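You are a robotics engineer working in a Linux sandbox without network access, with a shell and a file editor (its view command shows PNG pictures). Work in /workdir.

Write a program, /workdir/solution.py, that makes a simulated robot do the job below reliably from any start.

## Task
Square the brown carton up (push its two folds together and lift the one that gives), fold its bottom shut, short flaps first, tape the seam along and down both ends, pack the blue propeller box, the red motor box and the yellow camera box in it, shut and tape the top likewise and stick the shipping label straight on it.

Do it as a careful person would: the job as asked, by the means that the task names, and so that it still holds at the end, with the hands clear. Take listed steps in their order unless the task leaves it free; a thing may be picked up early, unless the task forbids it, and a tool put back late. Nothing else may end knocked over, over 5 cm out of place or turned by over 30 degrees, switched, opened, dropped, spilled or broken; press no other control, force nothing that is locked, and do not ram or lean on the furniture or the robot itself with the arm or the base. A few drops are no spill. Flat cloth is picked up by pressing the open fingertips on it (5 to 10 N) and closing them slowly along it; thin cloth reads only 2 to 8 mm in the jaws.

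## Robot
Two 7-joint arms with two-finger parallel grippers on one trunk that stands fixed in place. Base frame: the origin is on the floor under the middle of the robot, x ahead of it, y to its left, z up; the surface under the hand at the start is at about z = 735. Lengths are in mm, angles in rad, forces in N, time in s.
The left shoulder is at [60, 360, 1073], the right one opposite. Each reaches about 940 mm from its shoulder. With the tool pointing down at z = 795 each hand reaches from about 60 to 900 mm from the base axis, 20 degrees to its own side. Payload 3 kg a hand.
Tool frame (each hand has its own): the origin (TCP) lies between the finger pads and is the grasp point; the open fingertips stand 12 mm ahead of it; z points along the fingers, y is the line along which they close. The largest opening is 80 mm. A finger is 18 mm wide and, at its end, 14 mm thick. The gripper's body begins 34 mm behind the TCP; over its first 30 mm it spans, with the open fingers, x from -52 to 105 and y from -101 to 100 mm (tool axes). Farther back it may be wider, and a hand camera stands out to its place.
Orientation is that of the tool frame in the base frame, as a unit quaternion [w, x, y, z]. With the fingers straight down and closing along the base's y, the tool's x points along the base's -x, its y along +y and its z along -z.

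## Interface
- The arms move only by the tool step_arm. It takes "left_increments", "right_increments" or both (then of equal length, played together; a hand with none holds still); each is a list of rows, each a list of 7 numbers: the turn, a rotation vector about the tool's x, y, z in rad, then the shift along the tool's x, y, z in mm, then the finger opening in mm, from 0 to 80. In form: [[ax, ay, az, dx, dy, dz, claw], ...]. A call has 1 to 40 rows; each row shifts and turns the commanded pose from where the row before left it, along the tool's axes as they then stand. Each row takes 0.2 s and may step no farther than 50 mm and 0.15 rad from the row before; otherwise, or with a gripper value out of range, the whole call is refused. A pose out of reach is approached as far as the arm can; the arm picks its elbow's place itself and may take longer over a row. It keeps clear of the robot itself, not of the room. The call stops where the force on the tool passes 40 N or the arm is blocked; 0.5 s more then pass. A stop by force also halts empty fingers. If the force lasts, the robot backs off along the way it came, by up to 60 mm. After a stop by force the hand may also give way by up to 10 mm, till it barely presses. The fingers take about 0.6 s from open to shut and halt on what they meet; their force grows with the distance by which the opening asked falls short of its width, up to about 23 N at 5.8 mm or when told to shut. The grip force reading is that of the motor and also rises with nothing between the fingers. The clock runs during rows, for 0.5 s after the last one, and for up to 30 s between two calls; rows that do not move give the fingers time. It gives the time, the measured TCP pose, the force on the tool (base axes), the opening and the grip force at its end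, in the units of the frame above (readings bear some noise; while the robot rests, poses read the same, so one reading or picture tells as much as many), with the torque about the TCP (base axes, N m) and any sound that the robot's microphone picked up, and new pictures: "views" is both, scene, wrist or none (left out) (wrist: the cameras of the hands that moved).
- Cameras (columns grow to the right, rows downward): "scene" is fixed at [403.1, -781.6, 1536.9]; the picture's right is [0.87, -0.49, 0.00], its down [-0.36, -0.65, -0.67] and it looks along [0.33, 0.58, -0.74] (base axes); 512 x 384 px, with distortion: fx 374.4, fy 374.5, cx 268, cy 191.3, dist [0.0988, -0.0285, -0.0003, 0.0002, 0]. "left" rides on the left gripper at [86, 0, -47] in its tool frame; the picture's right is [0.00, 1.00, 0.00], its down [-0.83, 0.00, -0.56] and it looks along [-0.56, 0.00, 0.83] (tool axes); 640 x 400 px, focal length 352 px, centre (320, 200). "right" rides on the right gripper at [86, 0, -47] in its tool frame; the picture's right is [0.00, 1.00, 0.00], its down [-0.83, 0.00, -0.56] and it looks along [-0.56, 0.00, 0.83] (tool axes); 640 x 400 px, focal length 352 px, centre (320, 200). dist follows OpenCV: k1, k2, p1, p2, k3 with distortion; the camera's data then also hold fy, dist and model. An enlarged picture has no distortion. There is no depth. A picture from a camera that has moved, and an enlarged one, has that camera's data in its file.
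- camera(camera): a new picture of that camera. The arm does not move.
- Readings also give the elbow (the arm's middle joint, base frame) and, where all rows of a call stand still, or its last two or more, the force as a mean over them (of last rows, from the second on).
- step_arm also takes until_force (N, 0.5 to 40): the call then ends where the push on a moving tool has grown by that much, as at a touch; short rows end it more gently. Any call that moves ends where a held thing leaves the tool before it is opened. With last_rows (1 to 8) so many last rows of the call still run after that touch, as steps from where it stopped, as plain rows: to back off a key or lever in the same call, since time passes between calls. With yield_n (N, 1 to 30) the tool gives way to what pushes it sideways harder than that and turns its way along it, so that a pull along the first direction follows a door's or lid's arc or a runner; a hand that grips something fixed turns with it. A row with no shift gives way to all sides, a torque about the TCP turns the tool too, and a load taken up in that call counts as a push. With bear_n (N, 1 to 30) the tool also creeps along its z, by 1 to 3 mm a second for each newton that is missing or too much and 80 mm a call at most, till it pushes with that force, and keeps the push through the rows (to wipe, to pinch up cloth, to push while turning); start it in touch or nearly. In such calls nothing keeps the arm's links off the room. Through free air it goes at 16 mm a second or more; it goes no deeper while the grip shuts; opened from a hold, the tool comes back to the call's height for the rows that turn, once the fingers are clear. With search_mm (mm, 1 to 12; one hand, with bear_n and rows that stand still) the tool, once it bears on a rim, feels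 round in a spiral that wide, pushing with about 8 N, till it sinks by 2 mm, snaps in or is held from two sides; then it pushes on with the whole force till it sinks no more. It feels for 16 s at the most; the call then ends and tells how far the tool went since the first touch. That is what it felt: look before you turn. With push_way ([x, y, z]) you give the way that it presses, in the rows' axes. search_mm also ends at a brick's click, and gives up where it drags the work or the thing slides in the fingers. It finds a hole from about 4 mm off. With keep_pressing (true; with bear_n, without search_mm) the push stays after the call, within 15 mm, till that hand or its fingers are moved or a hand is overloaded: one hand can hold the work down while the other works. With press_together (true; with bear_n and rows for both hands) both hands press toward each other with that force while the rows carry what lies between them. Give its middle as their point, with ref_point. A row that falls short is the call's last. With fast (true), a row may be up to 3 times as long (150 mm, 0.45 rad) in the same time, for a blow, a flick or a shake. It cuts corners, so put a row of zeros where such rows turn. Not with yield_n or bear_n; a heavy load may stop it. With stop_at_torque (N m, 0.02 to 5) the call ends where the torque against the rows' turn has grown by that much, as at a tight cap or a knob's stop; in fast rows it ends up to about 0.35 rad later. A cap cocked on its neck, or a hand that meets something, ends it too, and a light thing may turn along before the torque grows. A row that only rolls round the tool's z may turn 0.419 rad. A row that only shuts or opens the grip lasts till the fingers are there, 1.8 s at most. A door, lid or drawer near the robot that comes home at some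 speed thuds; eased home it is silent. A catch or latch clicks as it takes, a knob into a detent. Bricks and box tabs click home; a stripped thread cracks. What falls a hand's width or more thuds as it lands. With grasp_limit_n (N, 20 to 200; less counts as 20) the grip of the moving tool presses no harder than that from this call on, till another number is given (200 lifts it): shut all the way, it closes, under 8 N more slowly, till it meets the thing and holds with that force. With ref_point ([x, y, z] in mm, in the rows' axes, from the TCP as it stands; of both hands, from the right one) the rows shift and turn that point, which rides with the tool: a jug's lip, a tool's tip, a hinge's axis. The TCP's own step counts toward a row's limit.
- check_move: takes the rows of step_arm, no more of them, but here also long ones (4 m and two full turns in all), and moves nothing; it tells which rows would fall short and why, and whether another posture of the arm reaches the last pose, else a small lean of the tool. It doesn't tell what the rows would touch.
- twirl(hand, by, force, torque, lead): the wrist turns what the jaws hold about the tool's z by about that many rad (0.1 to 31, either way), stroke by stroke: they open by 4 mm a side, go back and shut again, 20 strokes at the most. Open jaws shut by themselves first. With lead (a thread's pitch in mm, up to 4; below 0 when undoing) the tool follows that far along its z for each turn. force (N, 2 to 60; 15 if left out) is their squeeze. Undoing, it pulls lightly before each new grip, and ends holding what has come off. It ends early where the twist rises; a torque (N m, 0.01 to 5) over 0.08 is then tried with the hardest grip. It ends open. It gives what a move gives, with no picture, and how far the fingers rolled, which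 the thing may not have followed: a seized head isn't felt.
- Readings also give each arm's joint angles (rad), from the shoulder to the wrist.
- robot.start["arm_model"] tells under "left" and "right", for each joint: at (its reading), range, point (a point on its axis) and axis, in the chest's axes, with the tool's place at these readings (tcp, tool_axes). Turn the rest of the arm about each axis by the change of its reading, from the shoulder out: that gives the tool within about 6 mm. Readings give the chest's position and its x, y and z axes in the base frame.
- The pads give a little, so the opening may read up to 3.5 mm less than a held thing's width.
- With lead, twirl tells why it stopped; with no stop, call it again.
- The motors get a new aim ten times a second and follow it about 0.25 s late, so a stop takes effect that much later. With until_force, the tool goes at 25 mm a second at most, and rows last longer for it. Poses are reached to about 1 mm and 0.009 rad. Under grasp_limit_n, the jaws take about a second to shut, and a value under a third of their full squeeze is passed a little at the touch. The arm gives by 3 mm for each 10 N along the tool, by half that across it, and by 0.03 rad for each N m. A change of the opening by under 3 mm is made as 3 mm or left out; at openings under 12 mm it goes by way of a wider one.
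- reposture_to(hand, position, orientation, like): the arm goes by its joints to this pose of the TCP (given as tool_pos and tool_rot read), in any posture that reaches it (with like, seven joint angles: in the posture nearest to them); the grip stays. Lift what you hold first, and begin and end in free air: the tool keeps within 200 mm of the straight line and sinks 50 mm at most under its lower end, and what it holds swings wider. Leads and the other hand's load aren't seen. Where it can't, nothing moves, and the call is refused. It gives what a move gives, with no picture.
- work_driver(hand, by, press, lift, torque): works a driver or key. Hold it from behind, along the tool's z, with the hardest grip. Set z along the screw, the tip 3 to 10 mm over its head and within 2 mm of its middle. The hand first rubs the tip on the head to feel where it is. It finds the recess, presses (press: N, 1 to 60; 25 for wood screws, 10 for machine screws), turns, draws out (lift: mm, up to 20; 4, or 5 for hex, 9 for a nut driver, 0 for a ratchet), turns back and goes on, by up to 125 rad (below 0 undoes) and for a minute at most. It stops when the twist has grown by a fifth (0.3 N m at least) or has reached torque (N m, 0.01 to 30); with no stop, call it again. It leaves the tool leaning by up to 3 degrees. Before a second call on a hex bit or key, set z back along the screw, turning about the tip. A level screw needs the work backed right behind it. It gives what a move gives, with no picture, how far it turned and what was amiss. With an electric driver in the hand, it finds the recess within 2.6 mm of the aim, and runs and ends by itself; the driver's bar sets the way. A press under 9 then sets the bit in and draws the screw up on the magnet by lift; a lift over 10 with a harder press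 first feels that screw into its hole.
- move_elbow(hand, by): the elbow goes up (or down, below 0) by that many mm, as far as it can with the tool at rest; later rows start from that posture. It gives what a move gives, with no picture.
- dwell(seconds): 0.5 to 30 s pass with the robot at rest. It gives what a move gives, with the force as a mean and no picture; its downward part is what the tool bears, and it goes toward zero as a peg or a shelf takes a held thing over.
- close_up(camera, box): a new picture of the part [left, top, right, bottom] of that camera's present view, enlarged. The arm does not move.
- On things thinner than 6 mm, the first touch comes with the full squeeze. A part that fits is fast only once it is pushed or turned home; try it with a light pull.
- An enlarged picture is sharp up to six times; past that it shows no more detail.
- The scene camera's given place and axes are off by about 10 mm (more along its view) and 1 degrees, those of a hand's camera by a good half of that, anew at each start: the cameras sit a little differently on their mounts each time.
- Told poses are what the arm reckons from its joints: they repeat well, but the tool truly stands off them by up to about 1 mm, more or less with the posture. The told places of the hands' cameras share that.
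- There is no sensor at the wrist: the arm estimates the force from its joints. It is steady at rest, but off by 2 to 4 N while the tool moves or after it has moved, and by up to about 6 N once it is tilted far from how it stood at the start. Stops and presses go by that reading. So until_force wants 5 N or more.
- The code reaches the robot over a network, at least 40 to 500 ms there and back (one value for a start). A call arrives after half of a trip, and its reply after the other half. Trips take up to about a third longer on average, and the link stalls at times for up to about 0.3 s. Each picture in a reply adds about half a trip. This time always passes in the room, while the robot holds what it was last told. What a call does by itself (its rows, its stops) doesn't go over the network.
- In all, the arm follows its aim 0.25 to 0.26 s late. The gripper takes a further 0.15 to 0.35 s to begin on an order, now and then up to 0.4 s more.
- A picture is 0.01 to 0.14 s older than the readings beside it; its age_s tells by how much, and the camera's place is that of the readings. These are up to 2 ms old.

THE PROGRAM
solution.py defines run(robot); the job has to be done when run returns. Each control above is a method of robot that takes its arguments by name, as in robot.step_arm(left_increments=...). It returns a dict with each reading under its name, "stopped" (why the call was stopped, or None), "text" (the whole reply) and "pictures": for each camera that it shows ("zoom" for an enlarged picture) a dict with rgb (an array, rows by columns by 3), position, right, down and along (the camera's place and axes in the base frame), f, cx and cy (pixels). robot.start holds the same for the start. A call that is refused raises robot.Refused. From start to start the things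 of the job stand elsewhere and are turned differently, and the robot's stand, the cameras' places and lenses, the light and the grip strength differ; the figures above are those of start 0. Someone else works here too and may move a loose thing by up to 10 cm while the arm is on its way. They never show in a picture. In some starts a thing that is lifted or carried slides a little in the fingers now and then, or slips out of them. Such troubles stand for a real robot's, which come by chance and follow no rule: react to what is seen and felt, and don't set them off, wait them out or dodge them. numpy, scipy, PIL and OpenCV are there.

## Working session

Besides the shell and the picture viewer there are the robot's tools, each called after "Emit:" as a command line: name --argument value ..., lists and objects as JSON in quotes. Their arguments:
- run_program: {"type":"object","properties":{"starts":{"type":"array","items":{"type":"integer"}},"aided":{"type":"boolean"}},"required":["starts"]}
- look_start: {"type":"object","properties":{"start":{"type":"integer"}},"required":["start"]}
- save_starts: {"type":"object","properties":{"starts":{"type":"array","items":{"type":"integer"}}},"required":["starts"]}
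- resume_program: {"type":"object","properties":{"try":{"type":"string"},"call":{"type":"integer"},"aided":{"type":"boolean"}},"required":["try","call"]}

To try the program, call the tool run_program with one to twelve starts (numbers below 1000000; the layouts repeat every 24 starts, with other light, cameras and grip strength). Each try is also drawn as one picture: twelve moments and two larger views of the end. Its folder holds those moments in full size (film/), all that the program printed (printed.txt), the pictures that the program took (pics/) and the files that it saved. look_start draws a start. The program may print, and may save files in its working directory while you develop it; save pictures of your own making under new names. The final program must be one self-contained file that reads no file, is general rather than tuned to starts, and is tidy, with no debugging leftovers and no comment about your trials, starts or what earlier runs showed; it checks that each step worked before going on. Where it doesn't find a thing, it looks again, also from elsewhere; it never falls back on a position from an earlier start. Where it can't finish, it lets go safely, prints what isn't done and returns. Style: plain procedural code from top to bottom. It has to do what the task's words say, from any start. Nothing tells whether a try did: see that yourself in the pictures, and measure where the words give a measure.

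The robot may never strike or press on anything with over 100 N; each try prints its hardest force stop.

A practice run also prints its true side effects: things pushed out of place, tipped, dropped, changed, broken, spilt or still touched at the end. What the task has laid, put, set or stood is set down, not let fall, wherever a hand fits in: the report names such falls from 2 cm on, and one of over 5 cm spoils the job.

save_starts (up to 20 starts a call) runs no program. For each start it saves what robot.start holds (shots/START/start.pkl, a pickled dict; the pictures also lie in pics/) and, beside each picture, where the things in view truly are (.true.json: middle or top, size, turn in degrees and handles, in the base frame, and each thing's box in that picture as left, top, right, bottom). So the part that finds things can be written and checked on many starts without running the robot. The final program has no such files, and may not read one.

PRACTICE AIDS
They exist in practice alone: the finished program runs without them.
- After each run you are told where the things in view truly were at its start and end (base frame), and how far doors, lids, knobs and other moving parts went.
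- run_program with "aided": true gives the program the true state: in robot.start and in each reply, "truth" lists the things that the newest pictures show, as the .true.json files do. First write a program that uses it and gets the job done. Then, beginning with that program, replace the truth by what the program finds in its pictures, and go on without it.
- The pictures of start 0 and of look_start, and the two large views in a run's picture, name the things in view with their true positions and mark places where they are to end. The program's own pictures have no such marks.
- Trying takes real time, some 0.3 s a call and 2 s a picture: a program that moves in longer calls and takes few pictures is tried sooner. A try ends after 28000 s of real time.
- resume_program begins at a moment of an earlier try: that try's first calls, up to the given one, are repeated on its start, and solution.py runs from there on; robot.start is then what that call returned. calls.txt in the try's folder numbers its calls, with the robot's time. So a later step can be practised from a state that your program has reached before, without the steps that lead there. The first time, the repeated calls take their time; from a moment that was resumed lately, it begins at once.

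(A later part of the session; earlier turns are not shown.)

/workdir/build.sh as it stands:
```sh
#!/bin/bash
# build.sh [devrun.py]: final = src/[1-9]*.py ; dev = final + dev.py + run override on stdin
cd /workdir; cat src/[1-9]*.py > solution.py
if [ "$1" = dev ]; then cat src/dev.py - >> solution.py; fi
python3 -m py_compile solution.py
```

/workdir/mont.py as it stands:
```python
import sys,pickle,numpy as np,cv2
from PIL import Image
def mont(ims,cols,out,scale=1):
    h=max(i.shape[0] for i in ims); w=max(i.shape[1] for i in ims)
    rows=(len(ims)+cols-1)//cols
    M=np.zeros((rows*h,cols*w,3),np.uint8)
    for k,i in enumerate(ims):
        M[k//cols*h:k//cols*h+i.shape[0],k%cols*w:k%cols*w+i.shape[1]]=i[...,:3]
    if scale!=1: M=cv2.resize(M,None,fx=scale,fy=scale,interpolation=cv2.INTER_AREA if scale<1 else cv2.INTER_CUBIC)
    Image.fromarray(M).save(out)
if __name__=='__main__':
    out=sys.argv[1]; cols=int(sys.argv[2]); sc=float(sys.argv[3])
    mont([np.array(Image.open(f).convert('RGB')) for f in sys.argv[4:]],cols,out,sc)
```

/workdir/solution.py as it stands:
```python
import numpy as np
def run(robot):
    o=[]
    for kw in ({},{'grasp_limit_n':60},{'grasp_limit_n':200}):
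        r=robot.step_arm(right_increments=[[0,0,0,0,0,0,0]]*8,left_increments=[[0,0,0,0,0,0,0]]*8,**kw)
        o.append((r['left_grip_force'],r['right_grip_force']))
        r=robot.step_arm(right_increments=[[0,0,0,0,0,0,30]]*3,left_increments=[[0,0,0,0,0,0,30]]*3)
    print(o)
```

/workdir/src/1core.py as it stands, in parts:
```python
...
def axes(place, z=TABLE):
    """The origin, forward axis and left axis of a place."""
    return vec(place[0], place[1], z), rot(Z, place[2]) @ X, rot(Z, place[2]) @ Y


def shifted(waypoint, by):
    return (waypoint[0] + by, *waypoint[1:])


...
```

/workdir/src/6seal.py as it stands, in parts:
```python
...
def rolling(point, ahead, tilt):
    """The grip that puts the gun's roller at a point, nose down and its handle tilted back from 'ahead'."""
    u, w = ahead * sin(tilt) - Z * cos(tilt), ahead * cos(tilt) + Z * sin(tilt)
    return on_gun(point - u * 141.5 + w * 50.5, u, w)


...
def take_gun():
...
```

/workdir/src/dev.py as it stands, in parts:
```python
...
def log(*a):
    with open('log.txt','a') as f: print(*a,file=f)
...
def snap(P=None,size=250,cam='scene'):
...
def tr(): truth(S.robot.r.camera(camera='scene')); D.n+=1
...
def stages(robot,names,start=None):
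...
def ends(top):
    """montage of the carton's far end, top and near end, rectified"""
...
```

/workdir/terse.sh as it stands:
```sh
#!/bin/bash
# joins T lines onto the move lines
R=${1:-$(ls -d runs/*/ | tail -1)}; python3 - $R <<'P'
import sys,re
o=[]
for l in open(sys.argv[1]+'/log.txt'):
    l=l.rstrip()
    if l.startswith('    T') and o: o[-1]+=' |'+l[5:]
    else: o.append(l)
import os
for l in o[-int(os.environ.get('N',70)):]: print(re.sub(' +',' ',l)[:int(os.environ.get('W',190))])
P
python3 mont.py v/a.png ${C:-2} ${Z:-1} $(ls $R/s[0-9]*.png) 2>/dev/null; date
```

Emit:
run_program --starts '[19,1,2]' --aided true

```text
start 19: the program ran to its end; ended at 15 s after 6 calls; force stops 0; side effects: none; picture: runs/059_start19/film.png
truly, at the start (base frame, mm): brown carton middle [684.0, -137.0, 737.0], turned -121.0 degrees; blue propeller box middle [490.0, 69.0, 750.0], turned 89.0 degrees; brown carton inside top [646.0, -114.0, 823.0], turned -121.0 degrees; red motor box middle [598.0, 295.0, 752.0], turned -165.0 degrees; yellow camera box middle [572.0, 103.0, 752.0], turned -160.0 degrees; shipping label middle [752.0, 120.0, 810.0], turned -97.0 degrees; brown carton back bottom flap middle [515.0, -233.0, 747.0], turned to 0.0 degrees (shut 90.0, open 0.0); brown carton right bottom flap middle [500.0, -265.0, 740.0], turned to -0.0 degrees (shut 90.0, open 0.0); brown carton back wall middle [596.0, -282.0, 747.0], turned to 178.0 degrees (shut 90.0, open 0.0); label feeder middle [778.0, 117.0, 772.0], turned -97.0 degrees; brown carton right wall middle [577.0, -312.0, 740.0], turned to 2.0 degrees (shut 90.0, open 0.0); brown carton front bottom flap middle [604.0, -88.0, 737.0], turned to 0.0 degrees (shut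 90.0, open 0.0); brown carton left bottom flap middle [625.0, -60.0, 744.0], turned to 0.0 degrees (shut 90.0, open 0.0); brown carton left wall middle [702.0, -107.0, 744.0], turned to 2.0 degrees (shut 90.0, open 0.0); brown carton back top flap middle [676.0, -331.0, 747.0], turned to 0.0 degrees (shut 90.0, open 0.0); brown carton right top flap middle [654.0, -359.0, 740.0], turned to -0.0 degrees (shut 90.0, open 0.0)
truly, at the end (base frame, mm): brown carton middle [684.0, -137.0, 737.0], turned -121.0 degrees; blue propeller box middle [490.0, 69.0, 750.0], turned 89.0 degrees; brown carton inside top [646.0, -114.0, 823.0], turned -121.0 degrees; red motor box middle [598.0, 295.0, 752.0], turned -165.0 degrees; yellow camera box middle [572.0, 103.0, 752.0], turned -160.0 degrees; shipping label middle [752.0, 120.0, 810.0], turned -97.0 degrees; brown carton back bottom flap middle [515.0, -233.0, 747.0], turned to 0.0 degrees (shut 90.0, open 0.0); brown carton right bottom flap middle [500.0, -265.0, 740.0], turned to -0.0 degrees (shut 90.0, open 0.0); brown carton back wall middle [596.0, -282.0, 747.0], turned to 178.0 degrees (shut 90.0, open 0.0); label feeder middle [778.0, 117.0, 772.0], turned -97.0 degrees; brown carton right wall middle [577.0, -312.0, 740.0], turned to 2.0 degrees (shut 90.0, open 0.0); brown carton front bottom flap middle [604.0, -88.0, 737.0], turned to 0.0 degrees (shut 90.0, open 0.0); brown carton left bottom flap middle [625.0, -60.0, 744.0], turned to 0.0 degrees (shut 90.0, open 0.0); brown carton left wall middle [702.0, -107.0, 744.0], turned to 2.0 degrees (shut 90.0, open 0.0); brown carton back top flap middle [676.0, -331.0, 747.0], turned to 0.0 degrees (shut 90.0, open 0.0); brown carton right top flap middle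 [654.0, -359.0, 740.0], turned to -0.0 degrees (shut 90.0, open 0.0)
truly, parts that move: brown carton back bottom flap turns from 90 (shut) to 0 (open) degrees: 0 at the start, 0 to 0 on the way, 0 at the end; brown carton right bottom flap turns from 90 (shut) to 0 (open) degrees: -0 at the start, -0 to -0 on the way, -0 at the end; brown carton back wall turns from 90 (shut) to 0 (open) degrees: 178 at the start, 178 to 178 on the way, 178 at the end; brown carton right wall turns from 90 (shut) to 0 (open) degrees: 2 at the start, 2 to 2 on the way, 2 at the end; brown carton front bottom flap turns from 90 (shut) to 0 (open) degrees: 0 at the start, 0 to 0 on the way, 0 at the end; brown carton left bottom flap turns from 90 (shut) to 0 (open) degrees: 0 at the start, 0 to 0 on the way, 0 at the end; brown carton left wall turns from 90 (shut) to 0 (open) degrees: 2 at the start, 2 to 2 on the way, 2 at the end; brown carton back top flap turns from 90 (shut) to 0 (open) degrees: 0 at the start, 0 to 0 on the way, 0 at the end
[(15.6, 14.9), (15.6, 15.5), (15.3, 15.9)]

start 1: the program ran to its end; ended at 14 s after 6 calls; force stops 0; side effects: none; picture: runs/059_start1/film.png
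truly, at the start (base frame, mm): brown carton middle [757.0, -221.0, 737.0], turned -87.0 degrees; blue propeller box middle [660.0, 210.0, 750.0], turned -57.0 degrees; brown carton inside top [712.0, -223.0, 823.0], turned -87.0 degrees; red motor box middle [752.0, 32.0, 752.0], turned -54.0 degrees; yellow camera box middle [621.0, -5.0, 752.0], turned -22.0 degrees; shipping label middle [793.0, 194.0, 810.0], turned -119.0 degrees; label feeder middle [815.0, 181.0, 772.0], turned -119.0 degrees; brown carton back bottom flap middle [671.0, -395.0, 747.0], turned to 0.0 degrees (shut 90.0, open 0.0); brown carton front bottom flap middle [663.0, -225.0, 737.0], turned to 0.0 degrees (shut 90.0, open 0.0); brown carton left bottom flap middle [665.0, -190.0, 744.0], turned to 0.0 degrees (shut 90.0, open 0.0); brown carton right bottom flap middle [676.0, -430.0, 740.0], turned to -0.0 degrees (shut 90.0, open 0.0); brown carton back wall middle [764.0, -391.0, 747.0], turned to 178.0 degrees (shut 90.0, open 0.0); brown carton left wall middle [755.0, -186.0, 744.0], turned to 2.0 degrees (shut 90.0, open 0.0)
truly, at the end (base frame, mm): brown carton middle [757.0, -221.0, 737.0], turned -87.0 degrees; blue propeller box middle [660.0, 210.0, 750.0], turned -57.0 degrees; brown carton inside top [712.0, -223.0, 823.0], turned -87.0 degrees; red motor box middle [752.0, 32.0, 752.0], turned -54.0 degrees; yellow camera box middle [621.0, -5.0, 752.0], turned -22.0 degrees; shipping label middle [793.0, 194.0, 810.0], turned -119.0 degrees; label feeder middle [815.0, 181.0, 772.0], turned -119.0 degrees; brown carton back bottom flap middle [671.0, -395.0, 747.0], turned to 0.0 degrees (shut 90.0, open 0.0); brown carton front bottom flap middle [663.0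, -225.0, 737.0], turned to 0.0 degrees (shut 90.0, open 0.0); brown carton left bottom flap middle [665.0, -190.0, 744.0], turned to 0.0 degrees (shut 90.0, open 0.0); brown carton right bottom flap middle [676.0, -430.0, 740.0], turned to -0.0 degrees (shut 90.0, open 0.0); brown carton back wall middle [764.0, -391.0, 747.0], turned to 178.0 degrees (shut 90.0, open 0.0); brown carton left wall middle [755.0, -186.0, 744.0], turned to 2.0 degrees (shut 90.0, open 0.0)
truly, parts that move: brown carton back bottom flap turns from 90 (shut) to 0 (open) degrees: 0 at the start, 0 to 0 on the way, 0 at the end; brown carton front bottom flap turns from 90 (shut) to 0 (open) degrees: 0 at the start, 0 to 0 on the way, 0 at the end; brown carton left bottom flap turns from 90 (shut) to 0 (open) degrees: 0 at the start, 0 to 0 on the way, 0 at the end; brown carton right bottom flap turns from 90 (shut) to 0 (open) degrees: -0 at the start, -0 to -0 on the way, -0 at the end; brown carton back wall turns from 90 (shut) to 0 (open) degrees: 178 at the start, 178 to 178 on the way, 178 at the end; brown carton left wall turns from 90 (shut) to 0 (open) degrees: 2 at the start, 2 to 2 on the way, 2 at the end
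[(30.5, 30.4), (32.5, 32.5), (31.9, 32.8)]

start 2: the program ran to its end; ended at 14 s after 6 calls; force stops 0; side effects: none; picture: runs/059_start2/film.png
truly, at the start (base frame, mm): brown carton middle [644.0, -67.0, 737.0], turned -102.0 degrees; blue propeller box middle [605.0, 216.0, 750.0], turned -162.0 degrees; brown carton inside top [600.0, -58.0, 823.0], turned -102.0 degrees; red motor box middle [745.0, 240.0, 752.0], turned 98.0 degrees; yellow camera box middle [720.0, 127.0, 752.0], turned -100.0 degrees; shipping label middle [827.0, 158.0, 810.0], turned -86.0 degrees; brown carton back wall middle [607.0, -233.0, 747.0], turned to 178.0 degrees (shut 90.0, open 0.0); brown carton back bottom flap middle [516.0, -213.0, 747.0], turned to 0.0 degrees (shut 90.0, open 0.0); brown carton right wall middle [600.0, -268.0, 740.0], turned to 2.0 degrees (shut 90.0, open 0.0); brown carton back top flap middle [699.0, -254.0, 747.0], turned to 0.0 degrees (shut 90.0, open 0.0); brown carton right bottom flap middle [512.0, -248.0, 740.0], turned to -0.0 degrees (shut 90.0, open 0.0); brown carton right top flap middle [687.0, -287.0, 740.0], turned to -0.0 degrees (shut 90.0, open 0.0); brown carton front bottom flap middle [552.0, -47.0, 737.0], turned to 0.0 degrees (shut 90.0, open 0.0); brown carton left wall middle [651.0, -33.0, 744.0], turned to 2.0 degrees (shut 90.0, open 0.0); brown carton front top flap middle [735.0, -88.0, 737.0], turned to 0.0 degrees (shut 90.0, open 0.0); brown carton left bottom flap middle [564.0, -14.0, 744.0], turned to 0.0 degrees (shut 90.0, open 0.0)
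truly, at the end (base frame, mm): brown carton middle [644.0, -67.0, 737.0], turned -102.0 degrees; blue propeller box middle [605.0, 216.0, 750.0], turned -162.0 degrees; brown carton inside top [600.0, -58.0, 823.0], turned -102.0 degrees; red motor box middle [745.0, 240.0, 752.0], turned 98.0 degrees; yellow camera box middle [720.0, 127.0, 752.0], turned -100.0 degrees; shipping label middle [827.0, 158.0, 810.0], turned -86.0 degrees; brown carton back wall middle [607.0, -233.0, 747.0], turned to 178.0 degrees (shut 90.0, open 0.0); brown carton back bottom flap middle [516.0, -213.0, 747.0], turned to 0.0 degrees (shut 90.0, open 0.0); brown carton right wall middle [600.0, -268.0, 740.0], turned to 2.0 degrees (shut 90.0, open 0.0); brown carton back top flap middle [699.0, -254.0, 747.0], turned to 0.0 degrees (shut 90.0, open 0.0); brown carton right bottom flap middle [512.0, -248.0, 740.0], turned to -0.0 degrees (shut 90.0, open 0.0); brown carton right top flap middle [687.0, -287.0, 740.0], turned to -0.0 degrees (shut 90.0, open 0.0); brown carton front bottom flap middle [552.0, -47.0, 737.0], turned to 0.0 degrees (shut 90.0, open 0.0); brown carton left wall middle [651.0, -33.0, 744.0], turned to 2.0 degrees (shut 90.0, open 0.0); brown carton front top flap middle [735.0, -88.0, 737.0], turned to 0.0 degrees (shut 90.0, open 0.0); brown carton left bottom flap middle [564.0, -14.0, 744.0], turned to 0.0 degrees (shut 90.0, open 0.0)
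truly, parts that move: brown carton back wall turns from 90 (shut) to 0 (open) degrees: 178 at the start, 178 to 178 on the way, 178 at the end; brown carton back bottom flap turns from 90 (shut) to 0 (open) degrees: 0 at the start, 0 to 0 on the way, 0 at the end; brown carton right wall turns from 90 (shut) to 0 (open) degrees: 2 at the start, 2 to 2 on the way, 2 at the end; brown carton back top flap turns from 90 (shut) to 0 (open) degrees: 0 at the start, 0 to 0 on the way, 0 at the end; brown carton right bottom flap turns from 90 (shut) to 0 (open) degrees: -0 at the start, -0 to -0 on the way, -0 at the end; brown carton right top flap turns from 90 (shut) to 0 (open) degrees: -0 at the start, -0 to -0 on the way, -0 at the end; brown carton front bottom flap turns from 90 (shut) to 0 (open) degrees: 0 at the start, 0 to 0 on the way, 0 at the end; brown carton left wall turns from 90 (shut) to 0 (open) degrees: 2 at the start, 2 to 2 on the way, 2 at the end
[(20.3, 18.4), (21.3, 21.4), (21.1, 21.1)]
```

```bash
cd /workdir && cat runs/059*/printed.txt
```

```text
[(30.5, 30.4), (32.5, 32.5), (31.9, 32.8)]
[(15.6, 14.9), (15.6, 15.5), (15.3, 15.9)]
[(20.3, 18.4), (21.3, 21.4), (21.1, 21.1)]
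```

```bash
cd /workdir
./build.sh dev <<'E'
def exp():
    top=BOTTOM; middle, ahead, left = axes(S.carton, top); end=123.3
    def roller(x, z, tilt, y=0): return rolling(middle + ahead * x + left * y + Z * z, ahead, tilt)
    take_gun(); log('tq',S.now['right_torque'])
    go('right', shifted(S.aim['right'], Z * 130), roller(60, 60, 30, -230), roller(end + 50, 30, 10, -110), roller(end + 50, -50, 10), step=30, turn=6)
    for t in (-10,10,30): go('right',roller(end+60,-50,t))
    for t in (10,20,30):
        log('tau',t)
        go('right',roller(end+40,-50,t),step=15)
        for d in (16,8,0,-8): go('right',roller(end+d,-50,t),step=4)
        tr()
    go('right',roller(end+40,-50,20),step=15); go('right',roller(end-2,-50,20),step=4)
    for z,d in ((-35,-5),(-20,-8),(-5,-11)): go('right',roller(end+d,z,20),step=4)
    tr(); snap(middle+ahead*end,130)
def run(robot): stages(robot,[exp],'/workdir/runs/054_start19/mark_shut_bottom.pkl')
E
```

```text
(no output)
```

Emit:
resume_program --try "054_start19" --call 106 --aided true

```text
start 19: the program ran to its end; ended at 359 s after 40 calls; force stops 0; side effects: order carton back bottom is still touched; order carton front bottom is still touched; order gun is still touched; picture: runs/060_start19/film.png
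truly, at the start (base frame, mm): brown carton middle [684.0, -137.0, 737.0], turned -121.0 degrees; blue propeller box middle [490.0, 69.0, 750.0], turned 89.0 degrees; brown carton inside top [646.0, -114.0, 823.0], turned -121.0 degrees; red motor box middle [598.0, 295.0, 752.0], turned -165.0 degrees; yellow camera box middle [572.0, 103.0, 752.0], turned -160.0 degrees; shipping label middle [752.0, 120.0, 810.0], turned -97.0 degrees; brown carton back bottom flap middle [515.0, -233.0, 747.0], turned to 0.0 degrees (shut 90.0, open 0.0); brown carton right bottom flap middle [500.0, -265.0, 740.0], turned to -0.0 degrees (shut 90.0, open 0.0); brown carton back wall middle [596.0, -282.0, 747.0], turned to 178.0 degrees (shut 90.0, open 0.0); label feeder middle [778.0, 117.0, 772.0], turned -97.0 degrees; brown carton right wall middle [577.0, -312.0, 740.0], turned to 2.0 degrees (shut 90.0, open 0.0); brown carton front bottom flap middle [604.0, -88.0, 737.0], turned to 0.0 degrees (shut 90.0, open 0.0); brown carton left bottom flap middle [625.0, -60.0, 744.0], turned to 0.0 degrees (shut 90.0, open 0.0); brown carton left wall middle [702.0, -107.0, 744.0], turned to 2.0 degrees (shut 90.0, open 0.0); brown carton back top flap middle [676.0, -331.0, 747.0], turned to 0.0 degrees (shut 90.0, open 0.0); brown carton right top flap middle [654.0, -359.0, 740.0], turned to -0.0 degrees (shut 90.0, open 0.0)
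truly, at the end (base frame, mm): brown carton middle [606.0, -216.0, 871.0], turned -4.0 degrees; blue propeller box middle [564.0, 403.0, 750.0], turned 180.0 degrees; brown carton inside top [613.0, -129.0, 916.0], turned -4.0 degrees; red motor box middle [598.0, 295.0, 752.0], turned -165.0 degrees; yellow camera box middle [729.0, 266.0, 752.0], turned -180.0 degrees; shipping label middle [752.0, 120.0, 810.0], turned -97.0 degrees; brown carton left bottom flap middle [537.0, -125.0, 916.0], turned to 92.5 degrees (shut 90.0, open 0.0); red tape gun middle [735.0, -139.0, 1066.0], turned -9.0 degrees; brown carton left wall middle [494.0, -120.0, 871.0], turned to 87.7 degrees (shut 90.0, open 0.0); brown carton front bottom flap middle [609.0, -173.0, 922.0], turned to 90.3 degrees (shut 90.0, open 0.0); brown carton back bottom flap middle [622.0, -86.0, 922.0], turned to 90.3 degrees (shut 90.0, open 0.0); brown carton back wall middle [625.0, -43.0, 871.0], turned to 92.3 degrees (shut 90.0, open 0.0); brown carton right bottom flap middle [694.0, -134.0, 918.0], turned to 90.1 degrees (shut 90.0, open 0.0); brown carton left top flap middle [494.0, -120.0, 781.0], turned to 0.0 degrees (shut 90.0, open 0.0); brown carton front top flap middle [606.0, -215.0, 778.0], turned to 1.0 degrees (shut 90.0, open 0.0); brown carton right wall middle [737.0, -138.0, 871.0], turned to 87.7 degrees (shut 90.0, open 0.0)
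truly, parts that move: brown carton back bottom flap turns from 90 (shut) to 0 (open) degrees: 0 at the start, 0 to 90.3 on the way, 90.3 at the end; brown carton right bottom flap turns from 90 (shut) to 0 (open) degrees: -0 at the start, -0 to 90.1 on the way, 90.1 at the end; brown carton back wall turns from 90 (shut) to 0 (open) degrees: 178 at the start, 92.3 to 178 on the way, 92.3 at the end; brown carton right wall turns from 90 (shut) to 0 (open) degrees: 2 at the start, 2 to 87.7 on the way, 87.7 at the end; brown carton front bottom flap turns from 90 (shut) to 0 (open) degrees: 0 at the start, 0 to 90.3 on the way, 90.3 at the end; brown carton left bottom flap turns from 90 (shut) to 0 (open) degrees: 0 at the start, 0 to 92.5 on the way, 92.5 at the end; brown carton left wall turns from 90 (shut) to 0 (open) degrees: 2 at the start, 2 to 87.7 on the way, 87.7 at the end; brown carton back top flap turns from 90 (shut) to 0 (open) degrees: 0 at the start, 0 to 0 on the way, 0 at the end
```

```bash
cd /workdir && C=1 Z=1.3 N=36 ./terse.sh 2>/dev/null
```

```text
#108 r(504,-484,999) e(0,0,0) F(0,-2,1) g80
#110 r(632,-507,914) e(1,0,0) F(1,-2,2) g60
#112 r(505,-485,1000) e(0,0,0) F(1,-1,2) g80
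#114 r(632,-507,809) e(1,0,0) F(2,-1,2) g60
#115 r(632,-506,764) e(1,0,0) F(1,-1,2) g60
#116 r(632,-506,765) e(1,0,1) F(0,-1,2) g22 M-0.25 gf20
#117 r(632,-507,804) e(2,0,0) F(1,-2,-2) g22 M0.04 gf20
tq [0.16, 0.46, 0.03]
#118 r(789,-146,1060) e(1,-2,1) F(0,-2,-5) g22 M0.03 gf20
#119 r(862,-152,1048) e(1,-1,2) F(2,-3,-5) g22 M0.14 gf20
#120 r(800,-146,1059) e(1,0,0) F(-1,-3,-4) g22 M0.27 gf20
#121 r(736,-140,1048) e(1,0,0) F(1,-1,-6) g22 M0.23 gf20
tau 10
#122 r(779,-144,1060) e(1,0,1) F(0,-2,-4) g22 M0.13 gf20
#123 r(756,-141,1060) e(1,1,1) F(2,-2,-4) g22 M0.21 gf20
#124 r(749,-141,1060) e(3,0,2) F(4,-2,-5) g22 M-0.12 gf20
#125 r(742,-141,1060) e(3,-1,2) F(5,-2,-6) g23 M-0.40 gf20 heard: rip
#126 r(734,-141,1060) e(4,-1,2) F(8,-2,-4) g23 M-0.51 gf20 | (606,-215,871,-4,90) bbF=90 fbF=90 lbF=92 lW=88 rbF=90 gun(-38,20,14) t18
tau 20
#128 r(748,-141,1057) e(2,0,1) F(-1,-2,-6) g22 M0.27 gf20 heard: snap
#129 r(724,-139,1057) e(2,1,1) F(3,-3,-5) g22 M0.25 gf20
#130 r(718,-138,1057) e(3,0,1) F(8,-2,-5) g22 M-0.45 gf20
#131 r(709,-138,1058) e(3,0,2) F(7,-2,-5) g23 M-0.37 gf20
#132 r(702,-137,1058) e(4,1,2) F(8,-2,-5) g24 M-0.37 gf20 | (606,-216,872,-4,90) gun(-39,22,14) t16
tau 30
#134 r(717,-138,1048) e(1,0,1) F(-1,-1,-5) g22 M0.41 gf20
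#135 r(694,-136,1050) e(3,0,2) F(8,-3,-4) g22 M-0.25 gf20
#136 r(686,-135,1050) e(3,1,2) F(6,-3,-2) g23 M-0.37 gf21
#137 r(679,-135,1051) e(3,1,3) F(7,-2,-3) g24 M-0.49 gf20
#138 r(671,-133,1051) e(3,1,3) F(7,-2,-2) g25 M-0.58 gf20 | (606,-216,871,-4,90) gun(-41,24,14) t13
#140 r(747,-140,1057) e(1,1,1) F(-2,-3,-4) g22 M0.25 gf20
#141 r(707,-136,1058) e(3,1,2) F(7,0,-4) g24 M-0.33 gf20
#142 r(704,-137,1072) e(2,1,1) F(4,-3,-6) g24 M-0.19 gf20
#143 r(700,-136,1087) e(2,1,1) F(4,-2,-7) g24 M-0.16 gf20
#144 r(698,-136,1103) e(3,1,2) F(5,-1,-7) g24 M-0.33 gf20 heard: rip | gun(-45,21,16) t15
 snap s01 |
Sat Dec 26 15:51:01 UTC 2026
```

View /workdir/v/a.png

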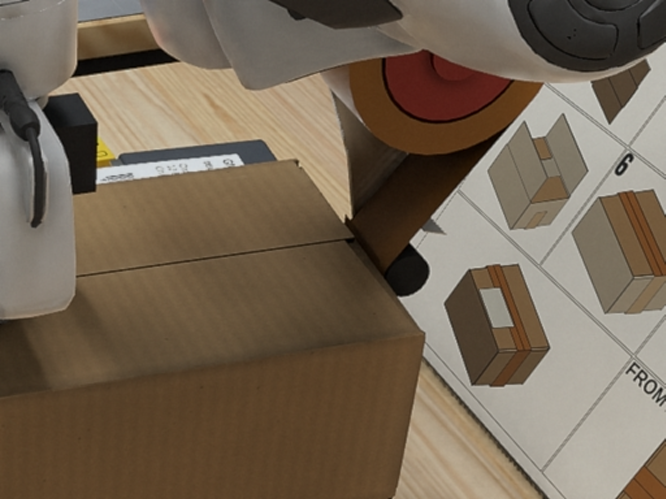

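```bash
cd /workdir && wc -l src/*.py dev.py && cat src/1core.py
```

```text
  199 src/1core.py
   93 src/2see.py
  235 src/3find.py
  195 src/4boxes.py
  151 src/5carton.py
  149 src/6seal.py
  121 src/dev.py
 1143 totalwc: dev.py: No such file or directory
```

```bash
cd /workdir && cat src/2see.py src/3find.py
```

```text
# ---------------------------------------------------------------- pictures

def photograph(hand):
    picture = S.robot.camera(camera=hand)['pictures'][hand]
    return dict(picture, hand=hand, opening=width(hand))


def camera(picture, mount=None):
    """The place and axes of the camera, corrected for how it sits on its mount."""
    mount = S.mount[picture['hand']] if mount is None else mount
    R = np.column_stack([picture['right'], picture['down'], picture['along']])
    return picture['position'] + R @ mount[:3], R @ Rotation.from_rotvec(np.radians(mount[3:])).as_matrix()


def project(picture, points):
    """Pixel columns and rows of points in the base frame."""
    p, R = camera(picture)
    q = (points - p) @ R
    return q[..., :2] / np.maximum(q[..., 2:], 1e-3) * picture['f'] + vec(picture['cx'] - .5, picture['cy'] - .5)


def on_plane(picture, pixels, z, mount=None):
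    """The points at height z that these pixels show."""
    p, R = camera(picture, mount)
    flat = (pixels - vec(picture['cx'] - .5, picture['cy'] - .5)) / picture['f']
    rays = np.concatenate([flat, np.ones_like(flat[..., :1])], -1) @ R.T
    return p + rays * ((z - p[2]) / rays[..., 2:])


def sample(image, pixels):
    """Values of an image between its pixels."""
    flat = pixels.reshape(-1, 2).astype(np.float32)
    padded = np.concatenate([flat, np.zeros((-len(flat) % 1000, 2), np.float32)]).reshape(-1, 1000, 2)
    values = cv2.remap(image, padded, None, cv2.INTER_LINEAR, borderMode=cv2.BORDER_REPLICATE)
    return values.reshape(-1, *image.shape[2:])[:len(flat)].reshape(*pixels.shape[:-1], *image.shape[2:])


def in_view(picture, pixels):
    """Which pixels lie in the picture and are not covered by the camera's own fingers."""
    u, v = pixels[..., 0], pixels[..., 1]
    rows, columns = picture['rgb'].shape[:2]
    aside = np.abs(u - picture['cx']) - 3.6 * picture['opening'] / 2
    finger = (v > 280) & (aside > -25) & (aside < 90 + (v - 280))
    return (u > 2) & (v > 2) & (u < columns - 3) & (v < rows - 3) & ~finger


def grid(xs, ys, z):
    return np.stack(np.broadcast_arrays(xs[:, None], ys[None, :], z), -1)


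def calibrate(pictures):
    """Find how the cameras sit on their mounts: every view must put the table's grain in the same place."""
    size, half, search = 1.25, 14, 14
    floor = grid(np.arange(400, 1000, size), np.arange(-850, 550, size), TABLE)
    maps = []
    for picture in pictures:
        pixels = project(picture, floor)
        grey = np.log(sample(cv2.GaussianBlur(picture['rgb'].astype(np.float32).mean(2), (0, 0), .7), pixels) + 20)
        seen = cv2.erode(in_view(picture, pixels).astype(np.uint8), np.ones((2 * half + 1,) * 2), borderValue=0)
        maps.append((cv2.GaussianBlur(grey, (0, 0), .8) - cv2.GaussianBlur(grey, (0, 0), 4), seen))
    pairs = []
    for i, j in zip(*np.triu_indices(len(pictures), 1)):
        (a, seen_a), (b, seen_b) = maps[i], maps[j]
        shared = seen_a & cv2.erode(seen_b, np.ones((2 * search + 1,) * 2), borderValue=0)
        corners = cv2.goodFeaturesToTrack(np.clip(a, -.03, .03), 250, .002, 12, mask=shared, blockSize=15)
        found = []
        for c, r in [] if corners is None else corners[:, 0].astype(int):
            reach = half + search
            match = cv2.matchTemplate(b[r - reach:r + reach + 1, c - reach:c + reach + 1],
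                                      a[r - half:r + half + 1, c - half:c + half + 1], cv2.TM_CCOEFF_NORMED)
            m, n = np.unravel_index(match.argmax(), match.shape)
            if match.max() > .65 and 0 < min(m, n) and max(m, n) < 2 * search:
                peak = [(v[0] - v[2]) / (2 * (v[0] - 2 * v[1] + v[2]) - 1e-9)
                        for v in (match[m - 1:m + 2, n], match[m, n - 1:n + 2])]
                found.append([floor[r, c], floor[r, c] + size * vec(m - search + peak[0], n - search + peak[1], 0)])
        if found:
            found = np.array(found)
            pairs.append([(pictures[k], project(pictures[k], found[:, end])) for end, k in enumerate((i, j))])

    def misfit(mounts):
        mount = dict(zip(HANDS, mounts.reshape(2, 6)))
        gaps = [np.subtract(*[on_plane(p, pixels, TABLE, mount[p['hand']])[:, :2] for p, pixels in pair])
                for pair in pairs]
        return np.linalg.norm(np.concatenate(gaps), axis=1), np.concatenate(gaps)

    mounts = np.zeros(12)
    for scale in (8, 5, 3, 2, 1.5, 1, 1, .7, .7):
        weights = 1 / (1 + (misfit(mounts)[0][:, None] / scale) ** 2)
        mounts = least_squares(lambda m: np.append(misfit(m)[1] * weights, m * np.tile([.2] * 3 + [2] * 3, 2)),
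                               mounts, max_nfev=3).x
    S.mount = dict(zip(HANDS, mounts.reshape(2, 6)))
    return misfit(mounts)[0]

# ---------------------------------------------------------------- finding things

def shades(picture):
    return np.log(picture['rgb'].astype(np.float32) + 20)


def colour_mask(picture, colour):
    red, green, blue = cv2.split(cv2.GaussianBlur(shades(picture), (0, 0), 1))
    mask = {'blue': (blue - red > .2) & (blue - green > .08),
            'red': (red - green > .4) & (red - green > 2.2 * (green - blue)),
            'yellow': (green - blue > .5) & (green - blue > 2.6 * (red - green)),
            'tape': (red - blue > .8) & (red - green > .25) & (green - blue > red - green),
            'white': (red - blue < .16) & (blue > np.percentile(red, 90) - .3)}[colour]
    return mask.astype(np.uint8)


def blobs(picture, mask, z):
    """Outlines of a mask's patches, largest first, with their middles and areas at height z."""
    mask = cv2.morphologyEx(mask, cv2.MORPH_CLOSE, np.ones((5, 5)))
    found = []
    for contour in cv2.findContours(mask, cv2.RETR_EXTERNAL, cv2.CHAIN_APPROX_SIMPLE)[0]:
        hull = cv2.convexHull(contour)[:, 0]
        if cv2.contourArea(contour) > 60:
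            points = on_plane(picture, hull.astype(float), z)[:, :2].astype(np.float32)
            found.append((hull, vec(*cv2.minAreaRect(points)[0]), cv2.contourArea(points)))
    return sorted(found, key=lambda blob: -blob[2])


def filled(picture, hulls):
    image = np.zeros(picture['rgb'].shape[:2], np.float32)
    for hull in hulls:
        cv2.fillConvexPoly(image, hull, 1)
    return image


def loop(points):
    return [(vec(*a), vec(*b)) for a, b in zip(points, [*points[1:], points[0]])]


def rectangle(x0, x1, y0, y1, z):
    return loop([(x0, y0, z), (x1, y0, z), (x1, y1, z), (x0, y1, z)])


def cuboid(x0, x1, y0, y1, z0, z1):
    """The edges of a block; each names the outward normals of the faces that it bounds."""
    edges = rectangle(x0, x1, y0, y1, z1)
    normals = [-Y, X, Y, -X]
    for k, (a, b) in enumerate(rectangle(x0, x1, y0, y1, z0)):
        edges += [(a, b, normals[k]), (a, a + Z * (z1 - z0), normals[k], normals[k - 1])]
    return edges


def placed(places, points):
    """Points of a model at each of the places."""
    c, s = cos(places[:, 2:]), sin(places[:, 2:])
    x, y, z = points.T
    return np.stack(np.broadcast_arrays(places[:, :1] + c * x - s * y, places[:, 1:2] + s * x + c * y, z), -1)


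def fit(picture, image, edges, guess, span, turn, contrast=.2):
    """The place near the guess where a model's edges best match an image's, and the share that match."""
    starts = np.array([edge[0] for edge in edges])
    ends = np.array([edge[1] for edge in edges])
    lengths = np.linalg.norm(ends - starts, axis=1)
    counts = np.ceil(lengths * 110 / lengths.sum()).astype(int)
    which = np.repeat(np.arange(len(edges)), counts)
    along = np.concatenate([(np.arange(n) + .5) / n for n in counts])[:, None]
    points = starts[which] * (1 - along) + ends[which] * along
    ahead = points + (ends - starts)[which] / lengths[which, None]
    faces = np.array([[*edge[2:], Z, Z][:2] if len(edge) != 3 else [edge[2]] * 2 for edge in edges])[which]
    eye = camera(picture)[0]
    pixel = np.linalg.norm(placed(vec(*guess)[None], points)[0].mean(0) - eye) / picture['f']
    radius = np.linalg.norm(points[:, :2], axis=1).max()

    def rate(places, slopes):
        world = placed(places, points)
        pixels = project(picture, world)
        run = project(picture, placed(places, ahead)) - pixels
        run /= np.linalg.norm(run, axis=-1, keepdims=True) + 1e-9
        gx, gy = (sample(slope, pixels).reshape(*pixels.shape[:2], -1) for slope in slopes)
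        across = np.sqrt(np.mean((gy * run[..., :1] - gx * run[..., 1:]) ** 2, -1))
        lengthwise = np.sqrt(np.mean((gx * run[..., :1] + gy * run[..., 1:]) ** 2, -1))
        normals = [placed(places * Z, faces[:, k]) for k in (0, 1)]
        facing = np.maximum(*[((eye - world) * n).sum(-1) for n in normals]) > 0
        seen = facing & in_view(picture, pixels)
        match = (across / (across + contrast) - .6 * lengthwise / (lengthwise + contrast)) * seen
        return match.sum(1) / facing.sum(1), (match > .25).sum(1) / facing.sum(1)

    def lattice(reach, step):
        return np.arange(-np.ceil(reach / step), np.ceil(reach / step) + 1) * step

    step = max(span / 14, 2 * pixel)
    offsets = np.meshgrid(lattice(span, step), lattice(span, step), lattice(turn, np.degrees(1.5 * step / radius)))
    best = (guess + np.stack(offsets, -1).reshape(-1, 3))[:, None]
    around = np.stack(np.meshgrid(*[[0, -1, 1]] * 3), -1).reshape(-1, 3) * vec(1, 1, np.degrees(1 / radius))
    while step > pixel / 8:
        blur = max(.6 * step / pixel, 1)
        smooth = cv2.GaussianBlur(image, (0, 0), blur)
        slopes = [cv2.Sobel(smooth, -1, *order) * blur * .31 for order in ((1, 0), (0, 1))]
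        if best.shape[1] == 1:
            scores = np.concatenate([rate(part, slopes)[0] for part in np.array_split(best[:, 0], len(best) // 2000 + 1)])
            best = best[np.argsort(-scores)[:40], 0]
        step /= 2
        for _ in range(2):
            tries = best[:, None] + around * step
            scores = rate(tries.reshape(-1, 3), slopes)[0].reshape(len(best), -1)
            best = tries[np.arange(len(best)), scores.argmax(1)]
        best = best[np.argsort(-scores.max(1))[:max(len(best) // 2, 3)]]
    return best[0], rate(best[:1], slopes)[1][0]


def table_rim(picture, points):
    """How far the light falls across each of the rows of points, in the median."""
    pixels = project(picture, points)
    light = np.where(in_view(picture, pixels), sample(shades(picture)[..., 0], pixels), np.nan)
    return np.median(np.nan_to_num(light[:-8] - light[8:]), axis=1)


def find_table(from_above, from_front):
    """The x of the table's front edge and the y of its left end."""
    xs, ys = np.arange(from_above['position'][0], 350, -1.), np.arange(200, 600.)
    edge = xs[4 + table_rim(from_above, grid(xs, np.arange(-50, 280, 5.), TABLE)).argmax()]
    fall = table_rim(from_front, grid(np.arange(edge + 20, edge + 230, 5.), ys, TABLE).swapaxes(0, 1))
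    return edge, ys[4 + np.argmax(fall > .7 * fall.max())]


BOXES = {'blue': (140, 40, 30), 'red': (85, 45, 35), 'yellow': (60, 45, 35)}


def find_box(picture, colour):
    """The place of a box on the table and its length, width and height as it lies."""
    a, b, c = BOXES[colour]
    for hull, middle, area in blobs(picture, colour_mask(picture, colour), TABLE + c / 2):
        if middle[0] > S.edge - 20 and -330 < middle[1] < S.end + 10 and .6 * b * c < area < 4 * a * b:
            patch, results = filled(picture, [hull]), []
            for size in ((a, b, c), (a, c, b), (b, c, a)):
                edges = cuboid(-size[0] / 2, size[0] / 2, -size[1] / 2, size[1] / 2, TABLE, TABLE + size[2])
                place, share = fit(picture, np.dstack([shades(picture), patch]), edges, vec(*middle, 0), 14, 90)
                corners = project(picture, placed(place[None], np.array([edge[0] for edge in edges]))[0])
                model = filled(picture, [cv2.convexHull(corners.round().astype(np.int32))])
                results.append(((model * patch).sum() / np.maximum(model, patch).sum(), place, size))
                if results[0][0] > .88:
                    break
            overlap, place, size = max(results, key=lambda result: result[0] + .06 * (result[2][2] == c))
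            S.q = [round(float(r[0]), 2) for r in results]
            if overlap > .75:
                return place, size


HANDLE = cuboid(-152.5, -26, -27, -8, 749.5, 778.5)
HUB = loop([(34 + 36 * cos(a), 10.5 + 36 * sin(a), 790) for a in range(0, 360, 20)])


def find_gun(picture):
    """The place of the tape gun, from its red handle and hub."""
    parts = [blob for blob in blobs(picture, colour_mask(picture, 'red'), 780) if blob[1][1] < -300 and blob[2] > 1200][:2]
    if len(parts) == 2:
        lengths = [max(cv2.minAreaRect(on_plane(picture, p[0] * 1., 780)[:, :2].astype(np.float32))[1]) for p in parts]
        hub, handle = (parts[k][1] for k in np.argsort(lengths))
        yaw = bearing(hub - handle) - 12
        guess = vec(*hub - rot(Z, yaw)[:2, :2] @ vec(34, 10.5), yaw)
        place, share = fit(picture, filled(picture, [part[0] for part in parts]), HANDLE + HUB, guess, 20, 12)
        S.q = share
        if share > .45:
            return place


LABEL = rectangle(-57, 57, -38, 38, 810)


def find_label(picture):
    """The place of the label on its feeder; its forward axis points from the free end to the feeder."""
    for hull, middle, area in blobs(picture, colour_mask(picture, 'white'), 810):
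        if S.edge + 80 < middle[0] < S.edge + 520 and -250 < middle[1] < S.end and 4000 < area < 13000:
            place, share = fit(picture, shades(picture), LABEL, vec(*middle, 0), 25, 60, contrast=.4)
            S.q = share
            if share > .6:
                return place


# The flat carton, about the middle of its lower long wall: bottom flaps toward -x, left fold at +y.
FLAT = (loop([(-133, 117, 742.5), (133, 117, 742.5), (133, -48, 748.5), (137, -48, 749), (137, -287, 749),
              (-137, -287, 749), (-137, -48, 749), (-133, -48, 748.5)])
        + [(vec(s * 51, -48, 747), vec(s * 133, -48, 747)) for s in (-1, 1)])
# The squared carton on its side, in the same axes.
ROOF = rectangle(-136, 136, -120, 120, 911)
# The carton on end, about its middle, its seam along x: bottom up with the long flaps open or shut.
STANDING = ([edge for s in (-1, 1) for edge in loop([(-118, s * 86.5, 1008), (118, s * 86.5, 1008),
                                                     (118, s * 86.5, 922), (-118, s * 86.5, 922)])[::2]]
            + [(vec(s * 122, -85, 920), vec(s * 122, 85, 920)) for s in (-1, 1)])
BOTTOM, TOP = 924, 840      # the height of the shut face when the bottom is up and when the top is up


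def shut_edges(top):
    walls = cuboid(-123, 123, -88, 88, TABLE, top - 4)[4:]
    return rectangle(-120, 120, -87.5, 87.5, top) + walls + [(vec(-118, 0, top), vec(118, 0, top))]


def find_carton(picture, edges, guess, span=40, turn=12, least=.45):
    place, share = fit(picture, shades(picture), edges, guess, span, turn)
    S.q = share
    if share > least:
        return place


def find_rack(picture, roof):
    """How many mm the lying carton's roof stands to the left of its floor, from the slant of its mouth."""
    middle, ahead, left = axes(roof, 910)
    light, racks = shades(picture).mean(2), np.arange(-40, 40, .5)
    down, across = np.linspace(.08, .92, 60)[:, None, None], np.arange(113, 131, .5)[:, None]

    def sharpness(rack, side):
        points = middle - ahead * 133 + left * side * across - (Z * 173 + left * rack) * down
        return np.sum(np.diff(sample(light, project(picture, points)).mean(0)) ** 2)

    return racks[np.argmax([sharpness(rack, -1) * sharpness(rack, 1) for rack in racks])]


def viewpoint(target, distance, spin=0, lean=0):
    """The pose from which a hand's camera sees the target a little above the middle of its picture."""
    R = rot(Z, spin) @ rot(Y, -lean) @ DOWN
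    return target - R @ (vec(86, 0, -47) + distance * vec(-.49, 0, .87)), R, 80


def seek(hand, what, finder, target, distance, spins=(0, -35, 35), lean=0, here=False):
    """Look for a thing, from other sides and from higher up if need be."""
    views = [viewpoint(target, distance * far, spin, lean) for far in (1, 1.3) for spin in spins]
    for view in [None] * here + views:
        if view is not None:
            travel(over=min(SAFE, max(view[0][2], S.clear)), **{hand: view})
        found = finder(photograph(hand))
        if found is not None:
            return found
    raise Trouble(what + ' was not found')
```

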